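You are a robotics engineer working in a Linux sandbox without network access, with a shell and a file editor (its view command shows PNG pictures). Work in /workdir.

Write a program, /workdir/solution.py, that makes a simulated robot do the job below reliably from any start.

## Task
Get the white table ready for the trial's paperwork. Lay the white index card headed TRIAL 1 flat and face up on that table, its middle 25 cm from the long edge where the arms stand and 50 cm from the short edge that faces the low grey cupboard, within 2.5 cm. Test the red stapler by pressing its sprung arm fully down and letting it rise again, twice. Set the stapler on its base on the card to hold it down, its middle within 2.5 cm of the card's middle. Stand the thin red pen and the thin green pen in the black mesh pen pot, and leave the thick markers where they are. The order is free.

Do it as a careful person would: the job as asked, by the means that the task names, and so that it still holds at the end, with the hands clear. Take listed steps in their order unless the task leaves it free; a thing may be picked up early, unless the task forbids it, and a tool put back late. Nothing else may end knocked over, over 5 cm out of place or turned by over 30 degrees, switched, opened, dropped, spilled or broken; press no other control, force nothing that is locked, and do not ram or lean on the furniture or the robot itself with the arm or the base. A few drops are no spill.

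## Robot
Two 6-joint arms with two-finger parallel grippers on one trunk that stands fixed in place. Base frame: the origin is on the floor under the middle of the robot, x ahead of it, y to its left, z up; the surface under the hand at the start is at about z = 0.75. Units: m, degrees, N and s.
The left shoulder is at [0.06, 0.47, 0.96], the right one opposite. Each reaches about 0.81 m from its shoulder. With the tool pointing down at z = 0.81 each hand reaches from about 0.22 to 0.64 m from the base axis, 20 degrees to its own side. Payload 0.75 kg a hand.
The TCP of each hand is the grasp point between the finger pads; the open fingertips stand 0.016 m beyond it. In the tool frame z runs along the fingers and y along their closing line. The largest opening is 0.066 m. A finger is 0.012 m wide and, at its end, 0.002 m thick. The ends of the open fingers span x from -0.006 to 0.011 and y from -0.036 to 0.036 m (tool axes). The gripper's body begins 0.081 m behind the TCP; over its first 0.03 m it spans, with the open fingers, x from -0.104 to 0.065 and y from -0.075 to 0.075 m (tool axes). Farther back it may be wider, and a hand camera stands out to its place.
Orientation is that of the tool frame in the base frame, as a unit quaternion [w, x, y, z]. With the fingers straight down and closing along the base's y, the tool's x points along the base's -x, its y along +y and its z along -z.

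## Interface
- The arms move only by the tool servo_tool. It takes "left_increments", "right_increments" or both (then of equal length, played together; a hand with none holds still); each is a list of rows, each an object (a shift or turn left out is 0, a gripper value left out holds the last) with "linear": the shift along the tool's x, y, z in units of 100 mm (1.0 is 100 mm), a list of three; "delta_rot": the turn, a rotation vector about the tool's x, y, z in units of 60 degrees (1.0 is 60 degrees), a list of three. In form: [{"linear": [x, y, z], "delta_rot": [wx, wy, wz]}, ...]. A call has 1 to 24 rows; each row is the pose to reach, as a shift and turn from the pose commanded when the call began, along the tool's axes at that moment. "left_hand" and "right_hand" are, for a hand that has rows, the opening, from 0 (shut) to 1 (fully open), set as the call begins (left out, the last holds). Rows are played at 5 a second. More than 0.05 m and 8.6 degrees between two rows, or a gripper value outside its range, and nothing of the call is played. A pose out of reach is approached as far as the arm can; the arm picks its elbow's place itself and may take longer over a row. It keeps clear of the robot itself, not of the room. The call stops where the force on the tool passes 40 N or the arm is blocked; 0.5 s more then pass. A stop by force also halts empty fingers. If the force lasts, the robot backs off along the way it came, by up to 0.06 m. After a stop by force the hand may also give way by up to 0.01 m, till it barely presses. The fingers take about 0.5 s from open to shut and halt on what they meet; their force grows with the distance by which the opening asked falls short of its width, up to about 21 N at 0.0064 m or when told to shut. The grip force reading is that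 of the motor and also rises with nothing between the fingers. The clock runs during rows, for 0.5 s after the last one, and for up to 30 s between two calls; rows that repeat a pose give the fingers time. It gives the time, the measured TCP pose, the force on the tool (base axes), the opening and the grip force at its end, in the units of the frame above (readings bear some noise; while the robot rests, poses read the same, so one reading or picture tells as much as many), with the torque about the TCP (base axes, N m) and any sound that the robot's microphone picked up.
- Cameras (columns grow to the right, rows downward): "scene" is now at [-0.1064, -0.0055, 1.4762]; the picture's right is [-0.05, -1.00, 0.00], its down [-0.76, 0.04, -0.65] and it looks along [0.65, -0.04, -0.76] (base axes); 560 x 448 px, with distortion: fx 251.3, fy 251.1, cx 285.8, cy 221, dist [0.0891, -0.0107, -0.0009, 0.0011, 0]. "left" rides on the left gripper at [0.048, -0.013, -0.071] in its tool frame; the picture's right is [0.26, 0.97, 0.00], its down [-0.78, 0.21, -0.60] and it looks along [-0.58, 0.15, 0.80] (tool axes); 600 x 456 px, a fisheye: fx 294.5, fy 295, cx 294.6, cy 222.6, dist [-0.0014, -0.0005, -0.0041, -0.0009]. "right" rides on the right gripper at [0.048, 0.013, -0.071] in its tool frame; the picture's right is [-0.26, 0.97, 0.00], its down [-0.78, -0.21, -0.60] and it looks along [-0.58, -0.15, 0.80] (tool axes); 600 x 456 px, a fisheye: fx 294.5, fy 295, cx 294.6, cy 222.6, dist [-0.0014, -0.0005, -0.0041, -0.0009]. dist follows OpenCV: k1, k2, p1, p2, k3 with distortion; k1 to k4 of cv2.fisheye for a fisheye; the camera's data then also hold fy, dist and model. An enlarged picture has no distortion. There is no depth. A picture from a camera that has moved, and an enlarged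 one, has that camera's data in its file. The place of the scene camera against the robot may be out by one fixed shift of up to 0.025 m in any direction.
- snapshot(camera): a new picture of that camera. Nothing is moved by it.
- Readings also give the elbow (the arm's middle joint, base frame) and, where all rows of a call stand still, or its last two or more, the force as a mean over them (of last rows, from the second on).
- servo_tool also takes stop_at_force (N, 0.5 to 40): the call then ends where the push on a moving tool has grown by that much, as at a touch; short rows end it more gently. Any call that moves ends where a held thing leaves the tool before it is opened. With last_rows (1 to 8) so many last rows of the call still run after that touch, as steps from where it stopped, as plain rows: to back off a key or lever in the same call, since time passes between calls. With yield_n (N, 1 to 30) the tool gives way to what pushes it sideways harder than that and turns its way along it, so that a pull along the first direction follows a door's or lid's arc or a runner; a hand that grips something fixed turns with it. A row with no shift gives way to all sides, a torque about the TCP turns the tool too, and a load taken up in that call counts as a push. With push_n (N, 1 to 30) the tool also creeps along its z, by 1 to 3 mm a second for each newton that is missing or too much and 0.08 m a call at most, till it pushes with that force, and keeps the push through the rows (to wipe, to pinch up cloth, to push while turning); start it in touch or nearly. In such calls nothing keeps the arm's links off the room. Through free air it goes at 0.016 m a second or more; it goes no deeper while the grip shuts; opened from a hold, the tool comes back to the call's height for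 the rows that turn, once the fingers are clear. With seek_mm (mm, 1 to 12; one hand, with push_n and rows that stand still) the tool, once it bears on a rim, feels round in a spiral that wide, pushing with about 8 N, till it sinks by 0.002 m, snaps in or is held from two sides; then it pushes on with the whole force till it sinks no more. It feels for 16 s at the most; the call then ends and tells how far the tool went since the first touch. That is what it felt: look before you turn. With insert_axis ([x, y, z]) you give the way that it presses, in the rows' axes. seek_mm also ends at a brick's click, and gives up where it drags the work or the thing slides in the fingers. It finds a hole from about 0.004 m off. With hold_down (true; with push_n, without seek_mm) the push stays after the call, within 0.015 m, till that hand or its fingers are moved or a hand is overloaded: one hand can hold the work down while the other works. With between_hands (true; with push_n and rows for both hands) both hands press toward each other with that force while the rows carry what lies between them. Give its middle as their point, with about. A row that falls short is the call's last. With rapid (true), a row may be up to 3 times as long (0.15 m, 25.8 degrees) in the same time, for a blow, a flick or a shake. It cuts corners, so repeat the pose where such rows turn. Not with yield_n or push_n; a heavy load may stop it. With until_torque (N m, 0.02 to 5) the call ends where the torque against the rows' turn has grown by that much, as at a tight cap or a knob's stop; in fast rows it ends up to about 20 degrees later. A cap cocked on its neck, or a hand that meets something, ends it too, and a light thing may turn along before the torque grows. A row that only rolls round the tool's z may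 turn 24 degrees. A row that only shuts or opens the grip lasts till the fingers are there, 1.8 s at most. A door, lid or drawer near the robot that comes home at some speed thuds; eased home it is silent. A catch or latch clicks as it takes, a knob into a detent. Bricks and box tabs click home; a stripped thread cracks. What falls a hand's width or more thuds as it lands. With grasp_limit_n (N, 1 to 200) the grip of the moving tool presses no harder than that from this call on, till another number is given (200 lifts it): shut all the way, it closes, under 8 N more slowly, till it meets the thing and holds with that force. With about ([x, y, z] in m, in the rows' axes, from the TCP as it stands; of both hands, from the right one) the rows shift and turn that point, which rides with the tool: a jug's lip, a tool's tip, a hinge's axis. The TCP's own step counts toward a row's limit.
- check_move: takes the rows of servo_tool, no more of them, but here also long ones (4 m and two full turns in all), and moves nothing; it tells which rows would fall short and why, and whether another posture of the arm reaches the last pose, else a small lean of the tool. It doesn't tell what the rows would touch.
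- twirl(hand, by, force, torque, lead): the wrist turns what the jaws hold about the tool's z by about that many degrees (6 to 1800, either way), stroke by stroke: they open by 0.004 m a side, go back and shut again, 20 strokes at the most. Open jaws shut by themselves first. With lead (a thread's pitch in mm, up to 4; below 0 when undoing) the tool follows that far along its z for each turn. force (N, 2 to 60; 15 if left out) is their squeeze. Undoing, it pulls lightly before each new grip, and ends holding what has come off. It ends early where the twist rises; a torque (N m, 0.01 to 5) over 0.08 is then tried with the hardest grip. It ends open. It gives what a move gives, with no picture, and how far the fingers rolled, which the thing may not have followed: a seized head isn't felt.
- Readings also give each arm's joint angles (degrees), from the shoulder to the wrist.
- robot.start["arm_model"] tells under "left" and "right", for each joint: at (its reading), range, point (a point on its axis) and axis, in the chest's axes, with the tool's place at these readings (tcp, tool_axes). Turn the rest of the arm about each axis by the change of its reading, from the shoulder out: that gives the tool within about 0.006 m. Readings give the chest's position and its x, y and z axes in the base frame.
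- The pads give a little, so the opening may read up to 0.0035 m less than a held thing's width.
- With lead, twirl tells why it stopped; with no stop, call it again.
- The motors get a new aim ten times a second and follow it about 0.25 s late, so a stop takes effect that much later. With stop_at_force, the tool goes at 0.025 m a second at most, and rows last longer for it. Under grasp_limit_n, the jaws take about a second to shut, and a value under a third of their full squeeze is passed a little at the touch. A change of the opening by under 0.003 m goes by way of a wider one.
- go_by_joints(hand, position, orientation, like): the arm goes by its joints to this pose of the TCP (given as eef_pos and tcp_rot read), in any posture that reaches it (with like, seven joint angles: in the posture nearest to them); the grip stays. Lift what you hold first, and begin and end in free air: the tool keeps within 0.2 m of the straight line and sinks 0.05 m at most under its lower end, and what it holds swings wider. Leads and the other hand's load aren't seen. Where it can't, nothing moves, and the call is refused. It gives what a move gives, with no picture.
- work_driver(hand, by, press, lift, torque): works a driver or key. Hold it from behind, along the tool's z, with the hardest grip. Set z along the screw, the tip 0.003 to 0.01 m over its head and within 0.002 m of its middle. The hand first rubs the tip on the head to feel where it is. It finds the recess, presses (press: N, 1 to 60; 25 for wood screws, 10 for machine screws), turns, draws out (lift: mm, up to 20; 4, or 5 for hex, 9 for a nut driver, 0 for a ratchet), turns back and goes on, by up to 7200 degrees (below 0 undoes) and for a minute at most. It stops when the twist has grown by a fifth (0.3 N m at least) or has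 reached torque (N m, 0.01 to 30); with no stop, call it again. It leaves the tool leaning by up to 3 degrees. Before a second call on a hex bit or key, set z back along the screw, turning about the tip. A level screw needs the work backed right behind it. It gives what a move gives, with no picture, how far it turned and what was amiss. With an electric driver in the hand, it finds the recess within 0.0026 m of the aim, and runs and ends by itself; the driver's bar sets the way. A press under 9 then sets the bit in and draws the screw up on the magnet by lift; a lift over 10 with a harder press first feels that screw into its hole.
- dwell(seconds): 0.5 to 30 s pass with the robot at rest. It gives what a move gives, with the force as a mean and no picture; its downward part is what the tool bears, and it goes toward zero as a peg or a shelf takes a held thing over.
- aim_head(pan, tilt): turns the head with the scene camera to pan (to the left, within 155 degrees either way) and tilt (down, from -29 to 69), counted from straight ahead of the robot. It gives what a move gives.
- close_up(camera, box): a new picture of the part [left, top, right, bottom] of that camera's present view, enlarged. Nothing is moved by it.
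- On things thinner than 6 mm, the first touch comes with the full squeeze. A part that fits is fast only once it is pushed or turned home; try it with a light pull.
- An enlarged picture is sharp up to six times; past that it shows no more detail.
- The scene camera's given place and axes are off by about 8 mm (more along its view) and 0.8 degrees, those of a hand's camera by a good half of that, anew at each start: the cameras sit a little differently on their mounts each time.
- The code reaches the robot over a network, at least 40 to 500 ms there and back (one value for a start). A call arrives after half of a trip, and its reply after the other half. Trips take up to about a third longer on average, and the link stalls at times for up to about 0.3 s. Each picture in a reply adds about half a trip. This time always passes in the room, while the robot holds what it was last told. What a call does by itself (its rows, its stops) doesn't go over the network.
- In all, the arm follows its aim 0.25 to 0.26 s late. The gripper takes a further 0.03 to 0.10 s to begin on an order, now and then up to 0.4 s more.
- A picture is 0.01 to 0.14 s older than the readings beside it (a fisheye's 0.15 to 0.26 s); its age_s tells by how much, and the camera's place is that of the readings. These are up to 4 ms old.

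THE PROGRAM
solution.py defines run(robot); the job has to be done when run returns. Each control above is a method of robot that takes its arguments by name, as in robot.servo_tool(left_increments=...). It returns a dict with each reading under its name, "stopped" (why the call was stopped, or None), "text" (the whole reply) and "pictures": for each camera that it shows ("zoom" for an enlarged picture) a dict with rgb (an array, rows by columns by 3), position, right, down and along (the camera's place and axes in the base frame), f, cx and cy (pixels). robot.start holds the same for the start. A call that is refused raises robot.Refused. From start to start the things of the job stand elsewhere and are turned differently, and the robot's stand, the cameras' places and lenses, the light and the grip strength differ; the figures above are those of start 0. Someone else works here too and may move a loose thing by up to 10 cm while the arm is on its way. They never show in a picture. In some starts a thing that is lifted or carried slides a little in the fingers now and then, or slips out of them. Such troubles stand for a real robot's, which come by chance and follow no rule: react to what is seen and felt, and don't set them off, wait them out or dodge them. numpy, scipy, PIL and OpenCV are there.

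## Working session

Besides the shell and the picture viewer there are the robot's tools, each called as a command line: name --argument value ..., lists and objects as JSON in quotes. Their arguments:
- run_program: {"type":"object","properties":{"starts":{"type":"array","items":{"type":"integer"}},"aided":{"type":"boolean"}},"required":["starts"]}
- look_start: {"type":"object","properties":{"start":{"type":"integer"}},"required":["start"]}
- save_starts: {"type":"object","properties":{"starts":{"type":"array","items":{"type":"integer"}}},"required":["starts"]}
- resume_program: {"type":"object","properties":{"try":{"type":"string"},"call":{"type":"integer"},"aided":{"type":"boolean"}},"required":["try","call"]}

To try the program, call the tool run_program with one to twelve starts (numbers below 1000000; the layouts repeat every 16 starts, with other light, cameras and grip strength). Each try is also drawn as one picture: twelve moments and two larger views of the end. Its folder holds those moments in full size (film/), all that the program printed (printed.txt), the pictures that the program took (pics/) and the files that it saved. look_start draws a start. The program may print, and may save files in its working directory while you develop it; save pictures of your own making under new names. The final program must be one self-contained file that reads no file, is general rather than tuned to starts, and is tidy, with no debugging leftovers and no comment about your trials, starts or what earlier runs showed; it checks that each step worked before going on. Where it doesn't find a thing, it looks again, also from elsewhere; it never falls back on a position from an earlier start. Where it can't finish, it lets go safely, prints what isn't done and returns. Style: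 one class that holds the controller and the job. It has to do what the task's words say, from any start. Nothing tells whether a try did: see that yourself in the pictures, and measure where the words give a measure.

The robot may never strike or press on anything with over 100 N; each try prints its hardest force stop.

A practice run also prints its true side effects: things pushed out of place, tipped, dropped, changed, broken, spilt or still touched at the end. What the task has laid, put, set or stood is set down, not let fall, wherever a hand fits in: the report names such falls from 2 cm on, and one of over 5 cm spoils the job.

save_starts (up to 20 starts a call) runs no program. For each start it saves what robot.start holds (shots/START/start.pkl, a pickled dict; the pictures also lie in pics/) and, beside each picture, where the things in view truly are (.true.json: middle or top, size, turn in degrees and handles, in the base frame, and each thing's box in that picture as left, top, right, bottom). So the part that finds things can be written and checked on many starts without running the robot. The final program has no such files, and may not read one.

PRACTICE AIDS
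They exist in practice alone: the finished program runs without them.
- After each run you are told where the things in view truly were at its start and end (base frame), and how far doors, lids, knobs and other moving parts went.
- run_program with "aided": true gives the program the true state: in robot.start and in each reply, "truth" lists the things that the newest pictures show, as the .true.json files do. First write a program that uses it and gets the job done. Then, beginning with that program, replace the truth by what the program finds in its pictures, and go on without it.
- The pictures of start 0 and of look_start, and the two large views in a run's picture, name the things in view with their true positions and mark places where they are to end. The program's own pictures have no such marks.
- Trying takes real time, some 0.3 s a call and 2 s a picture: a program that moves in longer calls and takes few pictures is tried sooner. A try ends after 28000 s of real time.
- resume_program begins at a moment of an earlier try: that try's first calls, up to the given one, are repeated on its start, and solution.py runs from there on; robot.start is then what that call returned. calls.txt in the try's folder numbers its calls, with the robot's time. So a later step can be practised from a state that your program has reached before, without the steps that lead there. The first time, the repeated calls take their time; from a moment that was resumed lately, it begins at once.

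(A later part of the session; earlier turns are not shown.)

View /workdir/dev/a.png

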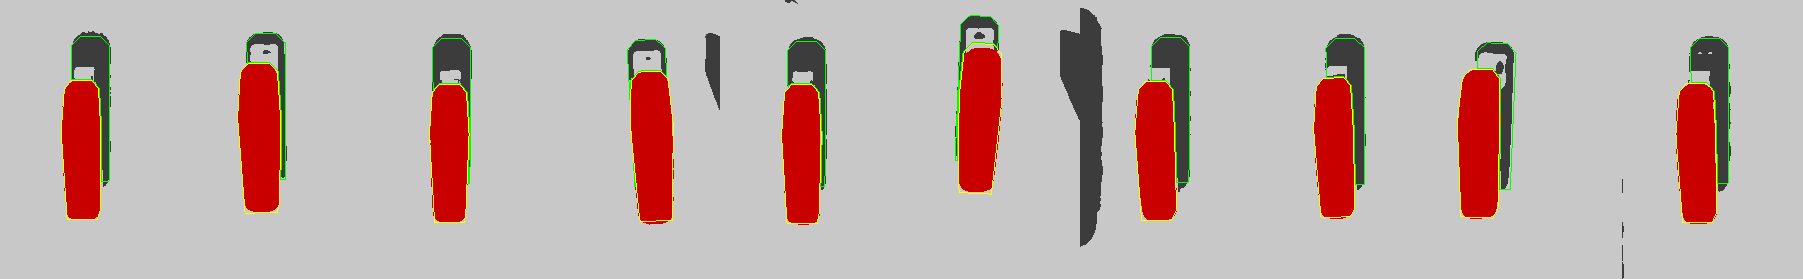

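```bash
cd /workdir && ls -la . src dev runs | head -100 && cat src/a_head.py
```

```text
.:
total 40
drwxr-xr-x  8 agent agent 4096 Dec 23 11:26 .
drwxr-xr-x 22 root  root  4096 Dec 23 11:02 ..
drwxr-xr-x  2 agent agent 4096 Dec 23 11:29 dev
drwxr-xr-x  2 agent agent 4096 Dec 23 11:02 pics
drwxr-xr-x 20 agent agent 4096 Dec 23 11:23 runs
drwxr-xr-x 18 agent agent 4096 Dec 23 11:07 shots
-rw-r--r--  1 agent agent 7095 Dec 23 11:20 solution.py
drwxr-xr-x  2 agent agent 4096 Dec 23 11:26 src
drwxr-xr-x  3 agent agent 4096 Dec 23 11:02 start0

dev:
total 13416
drwxr-xr-x 2 agent agent    4096 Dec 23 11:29 .
drwxr-xr-x 8 agent agent    4096 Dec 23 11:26 ..
-rw-r--r-- 1 agent agent   30618 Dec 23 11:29 a.png
-rw-r--r-- 1 agent agent    2046 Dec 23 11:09 base.py
-rw-r--r-- 1 agent agent    2011 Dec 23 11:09 cam.py
-rw-r--r-- 1 agent agent  256548 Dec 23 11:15 card.png
-rw-r--r-- 1 agent agent    1760 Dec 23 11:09 e1.py
-rw-r--r-- 1 agent agent    1590 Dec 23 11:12 e2.py
-rw-r--r-- 1 agent agent    2698 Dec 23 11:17 e3.py
-rw-r--r-- 1 agent agent    2039 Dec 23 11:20 e4.py
-rw-r--r-- 1 agent agent     999 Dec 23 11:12 kin.py
-rw-r--r-- 1 agent agent 3494781 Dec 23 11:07 m0.png
-rw-r--r-- 1 agent agent 3118081 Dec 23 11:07 m1.png
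-rw-r--r-- 1 agent agent 3618138 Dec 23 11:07 m2.png
-rw-r--r-- 1 agent agent 3094578 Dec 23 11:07 m3.png
-rw-r--r-- 1 agent agent     652 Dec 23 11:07 mont.py
-rw-r--r-- 1 agent agent    1850 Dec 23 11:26 off.py
-rw-r--r-- 1 agent agent   18183 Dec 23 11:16 pnp.pkl
-rw-r--r-- 1 agent agent     900 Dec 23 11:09 t1.py
-rw-r--r-- 1 agent agent     590 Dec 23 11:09 t2.py
-rw-r--r-- 1 agent agent    1155 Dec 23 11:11 t3.py
-rw-r--r-- 1 agent agent    1064 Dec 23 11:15 t4.py
-rw-r--r-- 1 agent agent    3009 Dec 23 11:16 t5.py
-rw-r--r-- 1 agent agent     857 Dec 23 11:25 t6.py
-rw-r--r-- 1 agent agent     597 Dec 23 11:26 t7.py
-rw-r--r-- 1 agent agent    2581 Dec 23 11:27 t8.py
-rw-r--r-- 1 agent agent    1855 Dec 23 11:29 t9.py
-rw-r--r-- 1 agent agent     608 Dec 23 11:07 tr.py
-rw-r--r-- 1 agent agent     643 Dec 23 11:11 v.py

runs:
total 80
drwxr-xr-x 20 agent agent 4096 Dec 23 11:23 .
drwxr-xr-x  8 agent agent 4096 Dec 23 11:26 ..
drwxr-xr-x  3 agent agent 4096 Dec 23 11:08 002_start2
drwxr-xr-x  4 agent agent 4096 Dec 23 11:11 003_start0
drwxr-xr-x  4 agent agent 4096 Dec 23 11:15 004_start2
drwxr-xr-x  4 agent agent 4096 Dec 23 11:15 004_start5
drwxr-xr-x  4 agent agent 4096 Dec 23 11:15 004_start9
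drwxr-xr-x  4 agent agent 4096 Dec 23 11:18 005_start0
drwxr-xr-x  4 agent agent 4096 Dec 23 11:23 006_start0
drwxr-xr-x  4 agent agent 4096 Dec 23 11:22 006_start1
drwxr-xr-x  4 agent agent 4096 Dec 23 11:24 006_start10
drwxr-xr-x  4 agent agent 4096 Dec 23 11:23 006_start11
drwxr-xr-x  4 agent agent 4096 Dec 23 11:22 006_start12
drwxr-xr-x  4 agent agent 4096 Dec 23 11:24 006_start13
drwxr-xr-x  4 agent agent 4096 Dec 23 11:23 006_start2
drwxr-xr-x  4 agent agent 4096 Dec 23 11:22 006_start3
drwxr-xr-x  4 agent agent 4096 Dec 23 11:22 006_start4
drwxr-xr-x  4 agent agent 4096 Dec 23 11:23 006_start5
drwxr-xr-x  4 agent agent 4096 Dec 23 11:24 006_start8
drwxr-xr-x  4 agent agent 4096 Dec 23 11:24 006_start9

src:
total 32
drwxr-xr-x 2 agent agent  4096 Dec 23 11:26 .
drwxr-xr-x 8 agent agent  4096 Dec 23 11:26 ..
-rw-r--r-- 1 agent agent  5834 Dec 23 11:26 a_head.py
-rw-r--r-- 1 agent agent 13959 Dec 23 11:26 c_see.py
"""Gets the white table ready: pens into the pot, card to its place, stapler tested and set on it.

The head camera is first calibrated against the fingertips. Its pictures are laid onto the table
plane as a chart, in which the things and the free room are found. The job is a loop that looks,
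does the next step that is still missing and looks again. Lengths are in m, angles in degrees.
"""
from itertools import product
from types import SimpleNamespace as Record

import cv2
import numpy as np
from scipy.ndimage import map_coordinates
from scipy.optimize import least_squares
from scipy.spatial.transform import Rotation

UP = np.array([0.0, 0.0, 1.0])

# The robot.
HANDS = ("left", "right")
SIDE = {"left": 1.0, "right": -1.0}
UPPER_ARM = np.array([0.0596, 0.0, 0.3])
FOREARM, WRIST_TO_TCP, WRIST_REACH = 0.3, 0.1997, 0.592
PARKED = np.array([0.0, -35.0, 105.0, 0.0, 100.0, 0.0])
LEANING_FORWARD = np.array([35.0, 15.0, 65.0, 0.0, 100.0, 35.0])
POINTING_DOWN = np.diag([-1.0, 1.0, -1.0])
FULL_OPENING = 0.066
FINGERTIP = np.array([0.005, 0.0, 0.014])  # middle of the tip's edge, tool frame
TIP_CORNER = np.array([0.010, 0.0, 0.014])  # its end on the side of the hand camera
DECK_X, DECK_Z = 0.19, 0.80  # front edge and top of the plate that the arms stand on

# The job.
TABLE_Z = 0.75
FROM_LONG_EDGE, FROM_SHORT_EDGE = 0.25, 0.50
PEN_COLOURS = ("red", "green")
PEN_LENGTH, PEN_RADIUS = 0.142, 0.005
PEN_BARREL, PEN_SLEEVE = (-0.0625, 0.019), (0.019, 0.052)  # along the pen, from its middle
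POT_RADIUS, POT_HEIGHT, POT_FLOOR = 0.040, 0.098, 0.005
CARD_SIZE = (0.076, 0.127)
CARD_RULES = 0.0256 - 0.0084 * np.arange(5)  # ruled lines, from the middle away from the heading
STAPLER_SIZE = (0.150, 0.038)

# The charts.
CELL = 0.001
WORK_AREA = (0.12, 0.86, -0.56, 0.76)  # x from, x to, y from, y to


def turn(axis, degrees):
    return Rotation.from_rotvec(np.radians(degrees) * np.asarray(axis, float)).as_matrix()


def about_y(degrees):
    c, s = np.cos(np.radians(degrees)), np.sin(np.radians(degrees))
    return np.array([[c, 0, s], [0, 1, 0], [-s, 0, c]])


def about_z(degrees):
    c, s = np.cos(np.radians(degrees)), np.sin(np.radians(degrees))
    return np.array([[c, -s, 0], [s, c, 0], [0, 0, 1]])


def heading(degrees):
    return about_z(degrees)[:, 0]


def bearing(vector):
    return np.degrees(np.arctan2(vector[1], vector[0]))


def wrapped(degrees):
    return (degrees + 180) % 360 - 180


def apart(a, b):
    """Level distance between points."""
    return np.linalg.norm((np.asarray(a) - b)[..., :2], axis=-1)


def at_height(point, z):
    return np.array([point[0], point[1], z])


def grid(xs, ys, zs):
    return np.array(list(product(xs, ys, zs)), float)


def placed(thing, points):
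    """Points in a thing's own frame, given in the base frame."""
    return thing.at + np.asarray(points) @ about_z(thing.yaw).T


def tool_axes(yaw, pitch=0.0, roll=0.0):
    """Fingers down with the hand camera looking toward yaw; pitch swings the tips that way."""
    return about_z(yaw) @ turn([1, 0, 0], roll) @ about_y(-pitch) @ POINTING_DOWN


def project(view, points):
    """Pixels at which a view shows points of the base frame."""
    x, y, z = np.moveaxis((np.asarray(points) - view.eye) @ view.axes, -1, 0)
    k = view.dist
    if view.fisheye:
        radius = np.hypot(x, y) + 1e-9
        angle = np.minimum(np.arctan2(radius, z), 1.5)
        scale = angle * np.polyval([k[3], k[2], k[1], k[0], 1], angle ** 2) / radius
        u, v = x * scale, y * scale
    else:
        x, y = x / np.maximum(z, 1e-3), y / np.maximum(z, 1e-3)
        r2 = np.minimum(x * x + y * y, 5)
        scale = np.polyval([k[4], k[1], k[0], 1], r2)
        u = x * scale + 2 * k[2] * x * y + k[3] * (r2 + 2 * x * x)
        v = y * scale + 2 * k[3] * x * y + k[2] * (r2 + 2 * y * y)
    return np.stack([u, v], -1) * view.focal + view.centre


def morph(mask, operation, cells):
    kernel = cv2.getStructuringElement(cv2.MORPH_ELLIPSE, (cells, cells))
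    return cv2.morphologyEx(mask.astype(np.uint8), operation, kernel) > 0


def blurred(layer, cells):
    return cv2.GaussianBlur(layer.astype(np.float32), (0, 0), cells)


def cells_of(chart, points):
    """Where points appear in a chart: along the line of sight, down on the table."""
    rays = np.asarray(points) - chart.eye
    ground = chart.eye[:2] + rays[..., :2] * (chart.eye[2] - TABLE_Z) / np.maximum(-rays[..., 2:], 1e-3)
    return (ground - chart.origin) / CELL


def points_of(chart, cells, z):
    """The points at height z that appear in these cells."""
    ground = chart.origin + np.asarray(cells) * CELL
    level = chart.eye[:2] + (ground - chart.eye[:2]) * (chart.eye[2] - z) / (chart.eye[2] - TABLE_Z)
    return np.concatenate([level, np.full(level.shape[:-1] + (1,), z)], -1)


def sample(chart, layer, points):
    where = np.moveaxis(cells_of(chart, points), -1, 0)
    return map_coordinates(layer, where, output=np.float32, order=1)


def blobs(mask, least, most):
    """The cells of each patch whose area lies within the bounds."""
    count, labels, stats, _ = cv2.connectedComponentsWithStats(mask.astype(np.uint8))
    return [np.argwhere(labels == i) for i in range(1, count) if least <= stats[i, 4] <= most]


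def main_axis(points):
    middle = points.mean(0)
    return middle, np.linalg.svd(points - middle, full_matrices=False)[2][0]


def climb(score, start, steps):
    """Pattern search for the highest score near start."""
    best, top = np.array(start, float), score(start)
    for scale in (4, 2, 1):
        moves = np.vstack([np.diag(steps), -np.diag(steps)]) * scale
        for _ in range(25):
            scores = [score(best + move) for move in moves]
            if max(scores) <= top:
                break
            best, top = best + moves[np.argmax(scores)], max(scores)
    return best, top
```

```bash
cd /workdir && cat src/c_see.py
```

```text
    # ------------------------------------------------------------------ pictures and charts

    def view(self, picture, camera):
        """A picture with the table scaled to white, and its camera as calibrated."""
        rgb = picture["rgb"].astype(np.float32)
        pixels = rgb[::3, ::3].reshape(-1, 3)
        paleness = pixels.min(1)
        white = np.median(pixels[paleness >= 0.68 * np.percentile(paleness, 95)], axis=0)
        axes = np.array([picture["right"], picture["down"], picture["along"]], float).T
        error = self.camera_error[camera]
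        shift = error[:3] if camera == "scene" else axes @ error[:3]
        return Record(rgb=rgb / np.maximum(white, 1), eye=picture["position"] + shift,
                      axes=axes @ Rotation.from_rotvec(error[3:]).as_matrix(),
                      focal=np.array([picture["f"], picture.get("fy", picture["f"])]),
                      centre=np.array([picture["cx"], picture["cy"]]),
                      dist=picture.get("dist", np.zeros(5)), fisheye=picture.get("model") == "fisheye")

    def snapshot(self, camera):
        return self.robot.snapshot(camera=camera)["pictures"][camera]

    def aim_head(self, pan, tilt):
        self.reading = self.robot.aim_head(pan=pan, tilt=tilt)
        self.overview = self.snapshot("scene")

    def zoom(self, points):
        """An enlarged picture from the head that holds these points."""
        pixels = project(self.view(self.overview, "scene"), points)
        size = np.array(self.overview["rgb"].shape[1::-1]) - 1
        low = np.clip(pixels.min(0), 0, size - 40)
        high = np.clip(pixels.max(0), low + 40, size)
        return self.robot.close_up(camera="scene", box=[*low.tolist(), *high.tolist()])["pictures"]["zoom"]

    def zoom_area(self, area):
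        return self.zoom(grid(area[:2], area[2:], [TABLE_Z]))

    def chart(self, pictures, camera, area):
        """Lays pictures from one eye onto the table plane and sorts the cells by colour."""
        xs, ys = np.meshgrid(np.arange(*area[:2], CELL), np.arange(*area[2:], CELL), indexing="ij")
        plane = np.stack([xs, ys, np.full_like(xs, TABLE_Z)], -1)
        rgb, seen = np.zeros(plane.shape, np.float32), np.zeros(xs.shape, bool)
        for picture in pictures:
            view = self.view(picture, camera)
            pixels = project(view, plane).astype(np.float32)
            inside = ((pixels > 1) & (pixels < np.array(view.rgb.shape[1::-1]) - 2)).all(-1)
            smooth = blurred(view.rgb, 0.8) if view.fisheye else view.rgb
            rgb[inside] = cv2.remap(smooth, pixels, None, cv2.INTER_LINEAR)[inside]
            seen |= inside
        r, g, b = np.moveaxis(blurred(rgb, 0.7), -1, 0)
        red = (r > 1.5 * np.maximum(g, b)) & (r > g + 0.12) & (g < 1.3 * b + 0.04)
        green = (g > 1.2 * np.maximum(r, b)) & (g > r + 0.08)
        dark = seen & (np.maximum(np.maximum(r, g), b) < 0.55) & ~red & ~green
        filled = np.minimum(np.minimum(r, g), b) < 0.6
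        paper = cv2.morphologyEx(blurred(rgb[..., 0], 0.8), cv2.MORPH_CLOSE, np.ones((7, 7), np.uint8))
        return Record(eye=view.eye, origin=np.array(area[::2]), seen=seen, dark=dark, filled=filled,
                      colour={"red": red, "green": green}, ink=1 - rgb[..., 0] / np.maximum(paper, 0.05),
                      solid=morph(filled, cv2.MORPH_OPEN, 7) & seen,
                      hidden=morph(dark | ~seen, cv2.MORPH_OPEN, 19))

    def hand_chart(self, hand, middle, span=0.2):
        area = (middle[0] - span, middle[0] + span, middle[1] - span, middle[1] + span)
        return self.chart([self.snapshot(hand)], hand, area)

    # ------------------------------------------------------------------ finding things

    @staticmethod
    def best_of(candidates, least_score):
        good = [thing for thing in candidates if thing.score >= least_score]
        return max(good, key=lambda thing: thing.score, default=None)

    def find_pen(self, chart, colour):
        """A thin pen lying on the table: a coloured barrel, then a black sleeve toward its point."""
        paint, found = chart.colour[colour], []
        along = np.arange(-0.085, 0.085, CELL)
        barrel = (along > PEN_BARREL[0]) & (along < PEN_BARREL[1])
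        sleeve = (along > PEN_SLEEVE[0]) & (along < PEN_SLEEVE[1])
        for cells in blobs(morph(paint, cv2.MORPH_CLOSE, 9), 150, 2000):
            points = points_of(chart, cells, TABLE_Z + PEN_RADIUS)
            middle, axis = main_axis(points)
            if np.std((points - middle) @ np.cross(UP, axis)) > 0.006:
                continue
            body = points_of(chart, np.argwhere((paint | chart.dark) & ~chart.hidden), middle[2])
            for _ in range(2):
                near = (abs((body - middle) @ np.cross(UP, axis)) < 0.010) & (apart(body, middle) < 0.09)
                if near.sum() > 100:
                    middle, axis = main_axis(body[near])
            for way in (axis, -axis):
                line = middle + np.arange(-0.15, 0.15, CELL)[:, None] * way
                strip = line + np.array([-0.003, 0, 0.003])[:, None, None] * np.cross(UP, way)
                painted = sample(chart, paint, strip).max(0)
                black = sample(chart, chart.dark & ~chart.hidden, line) * (1 - painted)
                bare = sample(chart, ~chart.filled, line)
                fit = (np.correlate(painted, 2.0 * barrel - 1) + np.correlate(black, 1.0 * sleeve)
                       - np.correlate(bare, 1.0 * (barrel | sleeve)))
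                best = int(np.median(np.flatnonzero(fit > fit.max() - 1)))
                found.append(Record(at=at_height(line[best + len(along) // 2], TABLE_Z), yaw=bearing(way),
                                    score=fit.max() / np.sum(barrel | sleeve)))
        return self.best_of(found, 0.5)

    def find_pot(self, chart):
        """A dark round floor with a dark ring straight above it and a mouth that lets light through."""
        dark = blurred(chart.dark, 1.0)
        circle = np.array([heading(angle) for angle in range(0, 360, 8)])

        def likeness(place):
            foot = at_height(place, TABLE_Z)
            near = circle @ (chart.eye - foot) > 0

            def ring(radius, height):
                return sample(chart, dark, foot + circle * radius + height * UP)
            rim = ring(POT_RADIUS - 0.002, POT_HEIGHT - 0.002)
            floor = ring(POT_RADIUS - 0.005, POT_FLOOR).mean() - ring(POT_RADIUS + 0.005, 0)[near].mean()
            beside_rim = ring(POT_RADIUS + 0.005, POT_HEIGHT) + ring(POT_RADIUS - 0.012, POT_HEIGHT)
            return (floor + 2 * rim.mean() - beside_rim[~near].mean()) / 3

        found = []
        for cells in blobs(morph(morph(chart.dark, cv2.MORPH_CLOSE, 3), cv2.MORPH_ERODE, 55), 20, 6000):
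            guesses = points_of(chart, cells[::max(1, len(cells) // 150)], TABLE_Z + POT_FLOOR)
            place, score = climb(likeness, max(guesses, key=likeness)[:2], [0.0007, 0.0007])
            found.append(Record(at=at_height(place, TABLE_Z), yaw=0.0, score=score))
        return self.best_of(found, 0.55)

    def find_stapler(self, chart):
        """Fits the outlines of the red arm and the black base of a stapler that stands upright."""
        found = []
        for cells in blobs(morph(chart.colour["red"], cv2.MORPH_OPEN, 19), 1500, 20000):
            low = np.maximum(cells.min(0) - 90, 0)
            window = tuple(slice(a, b) for a, b in zip(low, cells.max(0) + 90))
            red, dark, bare = chart.colour["red"][window], chart.dark[window], ~chart.filled[window]
            own = np.zeros_like(red)
            own[tuple((cells - low).T)] = True

            def likeness(pose):
                guess = Record(at=at_height(pose, TABLE_Z), yaw=pose[2])
                arm, base = (self.outline(cells_of(chart, placed(guess, part)) - low, red.shape)
                             for part in (STAPLER_ARM, STAPLER_BASE))
                base &= ~arm
                misses = np.sum(arm & ~red) + np.sum(own & ~arm) + np.sum(base & bare)
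                return 1 - (misses + 0.3 * np.sum(base & ~dark)) / max(arm.sum(), 1)

            middle, axis = main_axis(points_of(chart, cells, TABLE_Z + STAPLER_ARM[:, 2].mean()))
            for yaw in (bearing(axis), bearing(-axis)):
                pose, score = climb(likeness, [*middle[:2], yaw], [0.0007, 0.0007, 0.7])
                found.append(Record(at=at_height(pose, TABLE_Z), yaw=pose[2], score=score))
        return self.best_of(found, 0.65)

    @staticmethod
    def outline(cells, shape):
        mask = np.zeros(shape, np.uint8)
        hull = cv2.convexHull(np.round(np.clip(cells[:, ::-1], -4000, 4000) * 16).astype(np.int32))
        return cv2.fillConvexPoly(mask, hull, 1, shift=4) > 0

    def find_card(self, chart):
        """The card by its five ruled lines and its heading; a part of it may be covered."""
        open_view = ~morph(chart.solid | ~chart.seen, cv2.MORPH_DILATE, 5)
        ink = np.clip(chart.ink, -0.12, 0.12) / 0.12 * open_view
        across = np.arange(-0.066, 0.0661, 0.003)
        rows = np.r_[CARD_RULES, CARD_RULES[0] + 0.0084]
        lines = grid(rows, across, [0.002])
        ruled = (lines[:, 0] < CARD_RULES[0] + 0.001) & (abs(lines[:, 1]) < 0.0555)
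        title = grid(np.arange(-0.025, -0.016, 0.002), np.arange(-0.03, 0.031, 0.002), [0.002])
        gap = np.array([0.003, 0, 0])
        soft, bold = blurred(ink, 0.7), blurred((chart.ink > 0.35) & open_view, 2)

        def likeness(pose):
            card = Record(at=at_height(pose, TABLE_Z), yaw=pose[2])
            on, before, after = sample(chart, soft, placed(card, [lines, lines - gap, lines + gap]))
            ridge = np.clip((on - np.maximum(before, after)) / 0.2, 0, 1)
            shown = sample(chart, open_view, placed(card, lines))
            rules = np.sum((ridge - 0.4 * shown)[ruled]) - 0.4 * np.sum(ridge[~ruled])
            spots = placed(card, title)
            lettered = np.mean(np.minimum(5 * sample(chart, bold, spots), 1) - 0.5 * sample(chart, open_view, spots))
            return rules / (0.6 * ruled.sum()) + 0.4 * lettered

        found = []
        for middle, yaw in self.ruled_patches(chart, ink):
            for way in (yaw, yaw + 180):
                shifts = grid(0.0084 * np.arange(-4, 5) - CARD_RULES[2], np.arange(-0.048, 0.049, 0.008), [0])
                guesses = [[*(middle + about_z(way) @ shift)[:2], way] for shift in shifts]
                for guess in sorted(guesses, key=likeness)[-3:]:
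                    pose, score = climb(likeness, guess, [0.0004, 0.0004, 0.4])
                    found.append(Record(at=at_height(pose, TABLE_Z), yaw=wrapped(pose[2]), score=score))
        return self.best_of(found, 0.2)

    @staticmethod
    def ruled_patches(chart, ink):
        """The places and directions that look most like lines at the card's spacing."""
        xs, ys = np.mgrid[-24:25, -24:25].astype(np.float32)
        strength, direction = np.zeros_like(ink), np.zeros(ink.shape)
        for yaw in range(0, 180, 4):
            c, s = heading(yaw)[:2]
            ridge = (1 - ((c * xs + s * ys) / 1.3) ** 2) * np.exp(-((c * xs + s * ys) / 1.3) ** 2 / 2)
            lined = cv2.filter2D(ink, -1, ridge * (np.hypot(xs, ys) < 18))
            for side in (-8.4, 8.4):
                lined = np.minimum(lined, cv2.warpAffine(lined, np.array([[1, 0, side * s], [0, 1, side * c]]),
                                                         ink.shape[::-1]))
                break
            direction[lined > strength] = yaw
            strength = np.maximum(strength, lined)
        patches = []
        for _ in range(5):
            cell = np.unravel_index(strength.argmax(), strength.shape)
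            patches.append((points_of(chart, cell, TABLE_Z + 0.002), direction[cell]))
            cv2.circle(strength, (int(cell[1]), int(cell[0])), 45, 0, -1)
        return patches

    @staticmethod
    def find_edge(chart, inward, span):
        """The straight edge at which the white top begins, going along chart axis inward."""
        white = np.moveaxis(morph(~chart.filled, cv2.MORPH_OPEN, 5), inward, 1)
        dark = np.moveaxis(chart.filled & chart.seen, inward, 1)
        scans = np.arange(*np.round((np.array(span) - chart.origin[1 - inward]) / CELL).astype(int), 3)
        first = white[scans].argmax(1)
        cells = np.c_[scans, first - 0.5][(first > 3) & dark[scans, first - 3]]
        if len(cells) < 40:
            return None
        points = points_of(chart, cells if inward else cells[:, ::-1], TABLE_Z)
        fits = []
        for a, b in product(points[:len(points) // 2:4], points[len(points) // 2::4]):
            fits.append(abs(np.cross(points - a, b - a)[:, 2]) < 0.0015 * apart(a, b))
        straight = max(fits, key=np.sum)
        if straight.sum() < 40:
            return None
        middle, axis = main_axis(points[straight])
        return Record(at=middle, yaw=bearing(axis * np.sign(axis[1 - inward])))

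    def find_shut_tips(self, view, place, axes):
        """The pixel of the point of the shut fingers in a picture from the head."""
        dark = (view.rgb.max(-1) < 0.55).astype(np.float32)
        wedge = TIP_CORNER + np.array([[0, 0, 0], [0.004, 0.014, -0.028], [0.004, -0.014, -0.028]])
        tip, *roots = project(view, place + wedge @ axes.T)
        back = np.mean(roots, 0) - tip
        size = int(0.8 * np.linalg.norm(back))
        shape = self.outline((np.array([tip, *roots]) - tip + size)[:, ::-1], (2 * size + 1,) * 2)
        misfit = cv2.matchTemplate(dark, shape.astype(np.float32), cv2.TM_SQDIFF) / shape.sum()
        least, _, corner, _ = cv2.minMaxLoc(misfit)
        pixels = np.argwhere(dark > 0)[:, ::-1]
        pixels = pixels[apart(pixels, np.add(corner, size)) < 0.35 * size]
        if least > 0.6 or len(pixels) == 0:
            return None
        depth = pixels @ back / np.linalg.norm(back)
        return pixels[depth < depth.min() + 1].mean(0)
```

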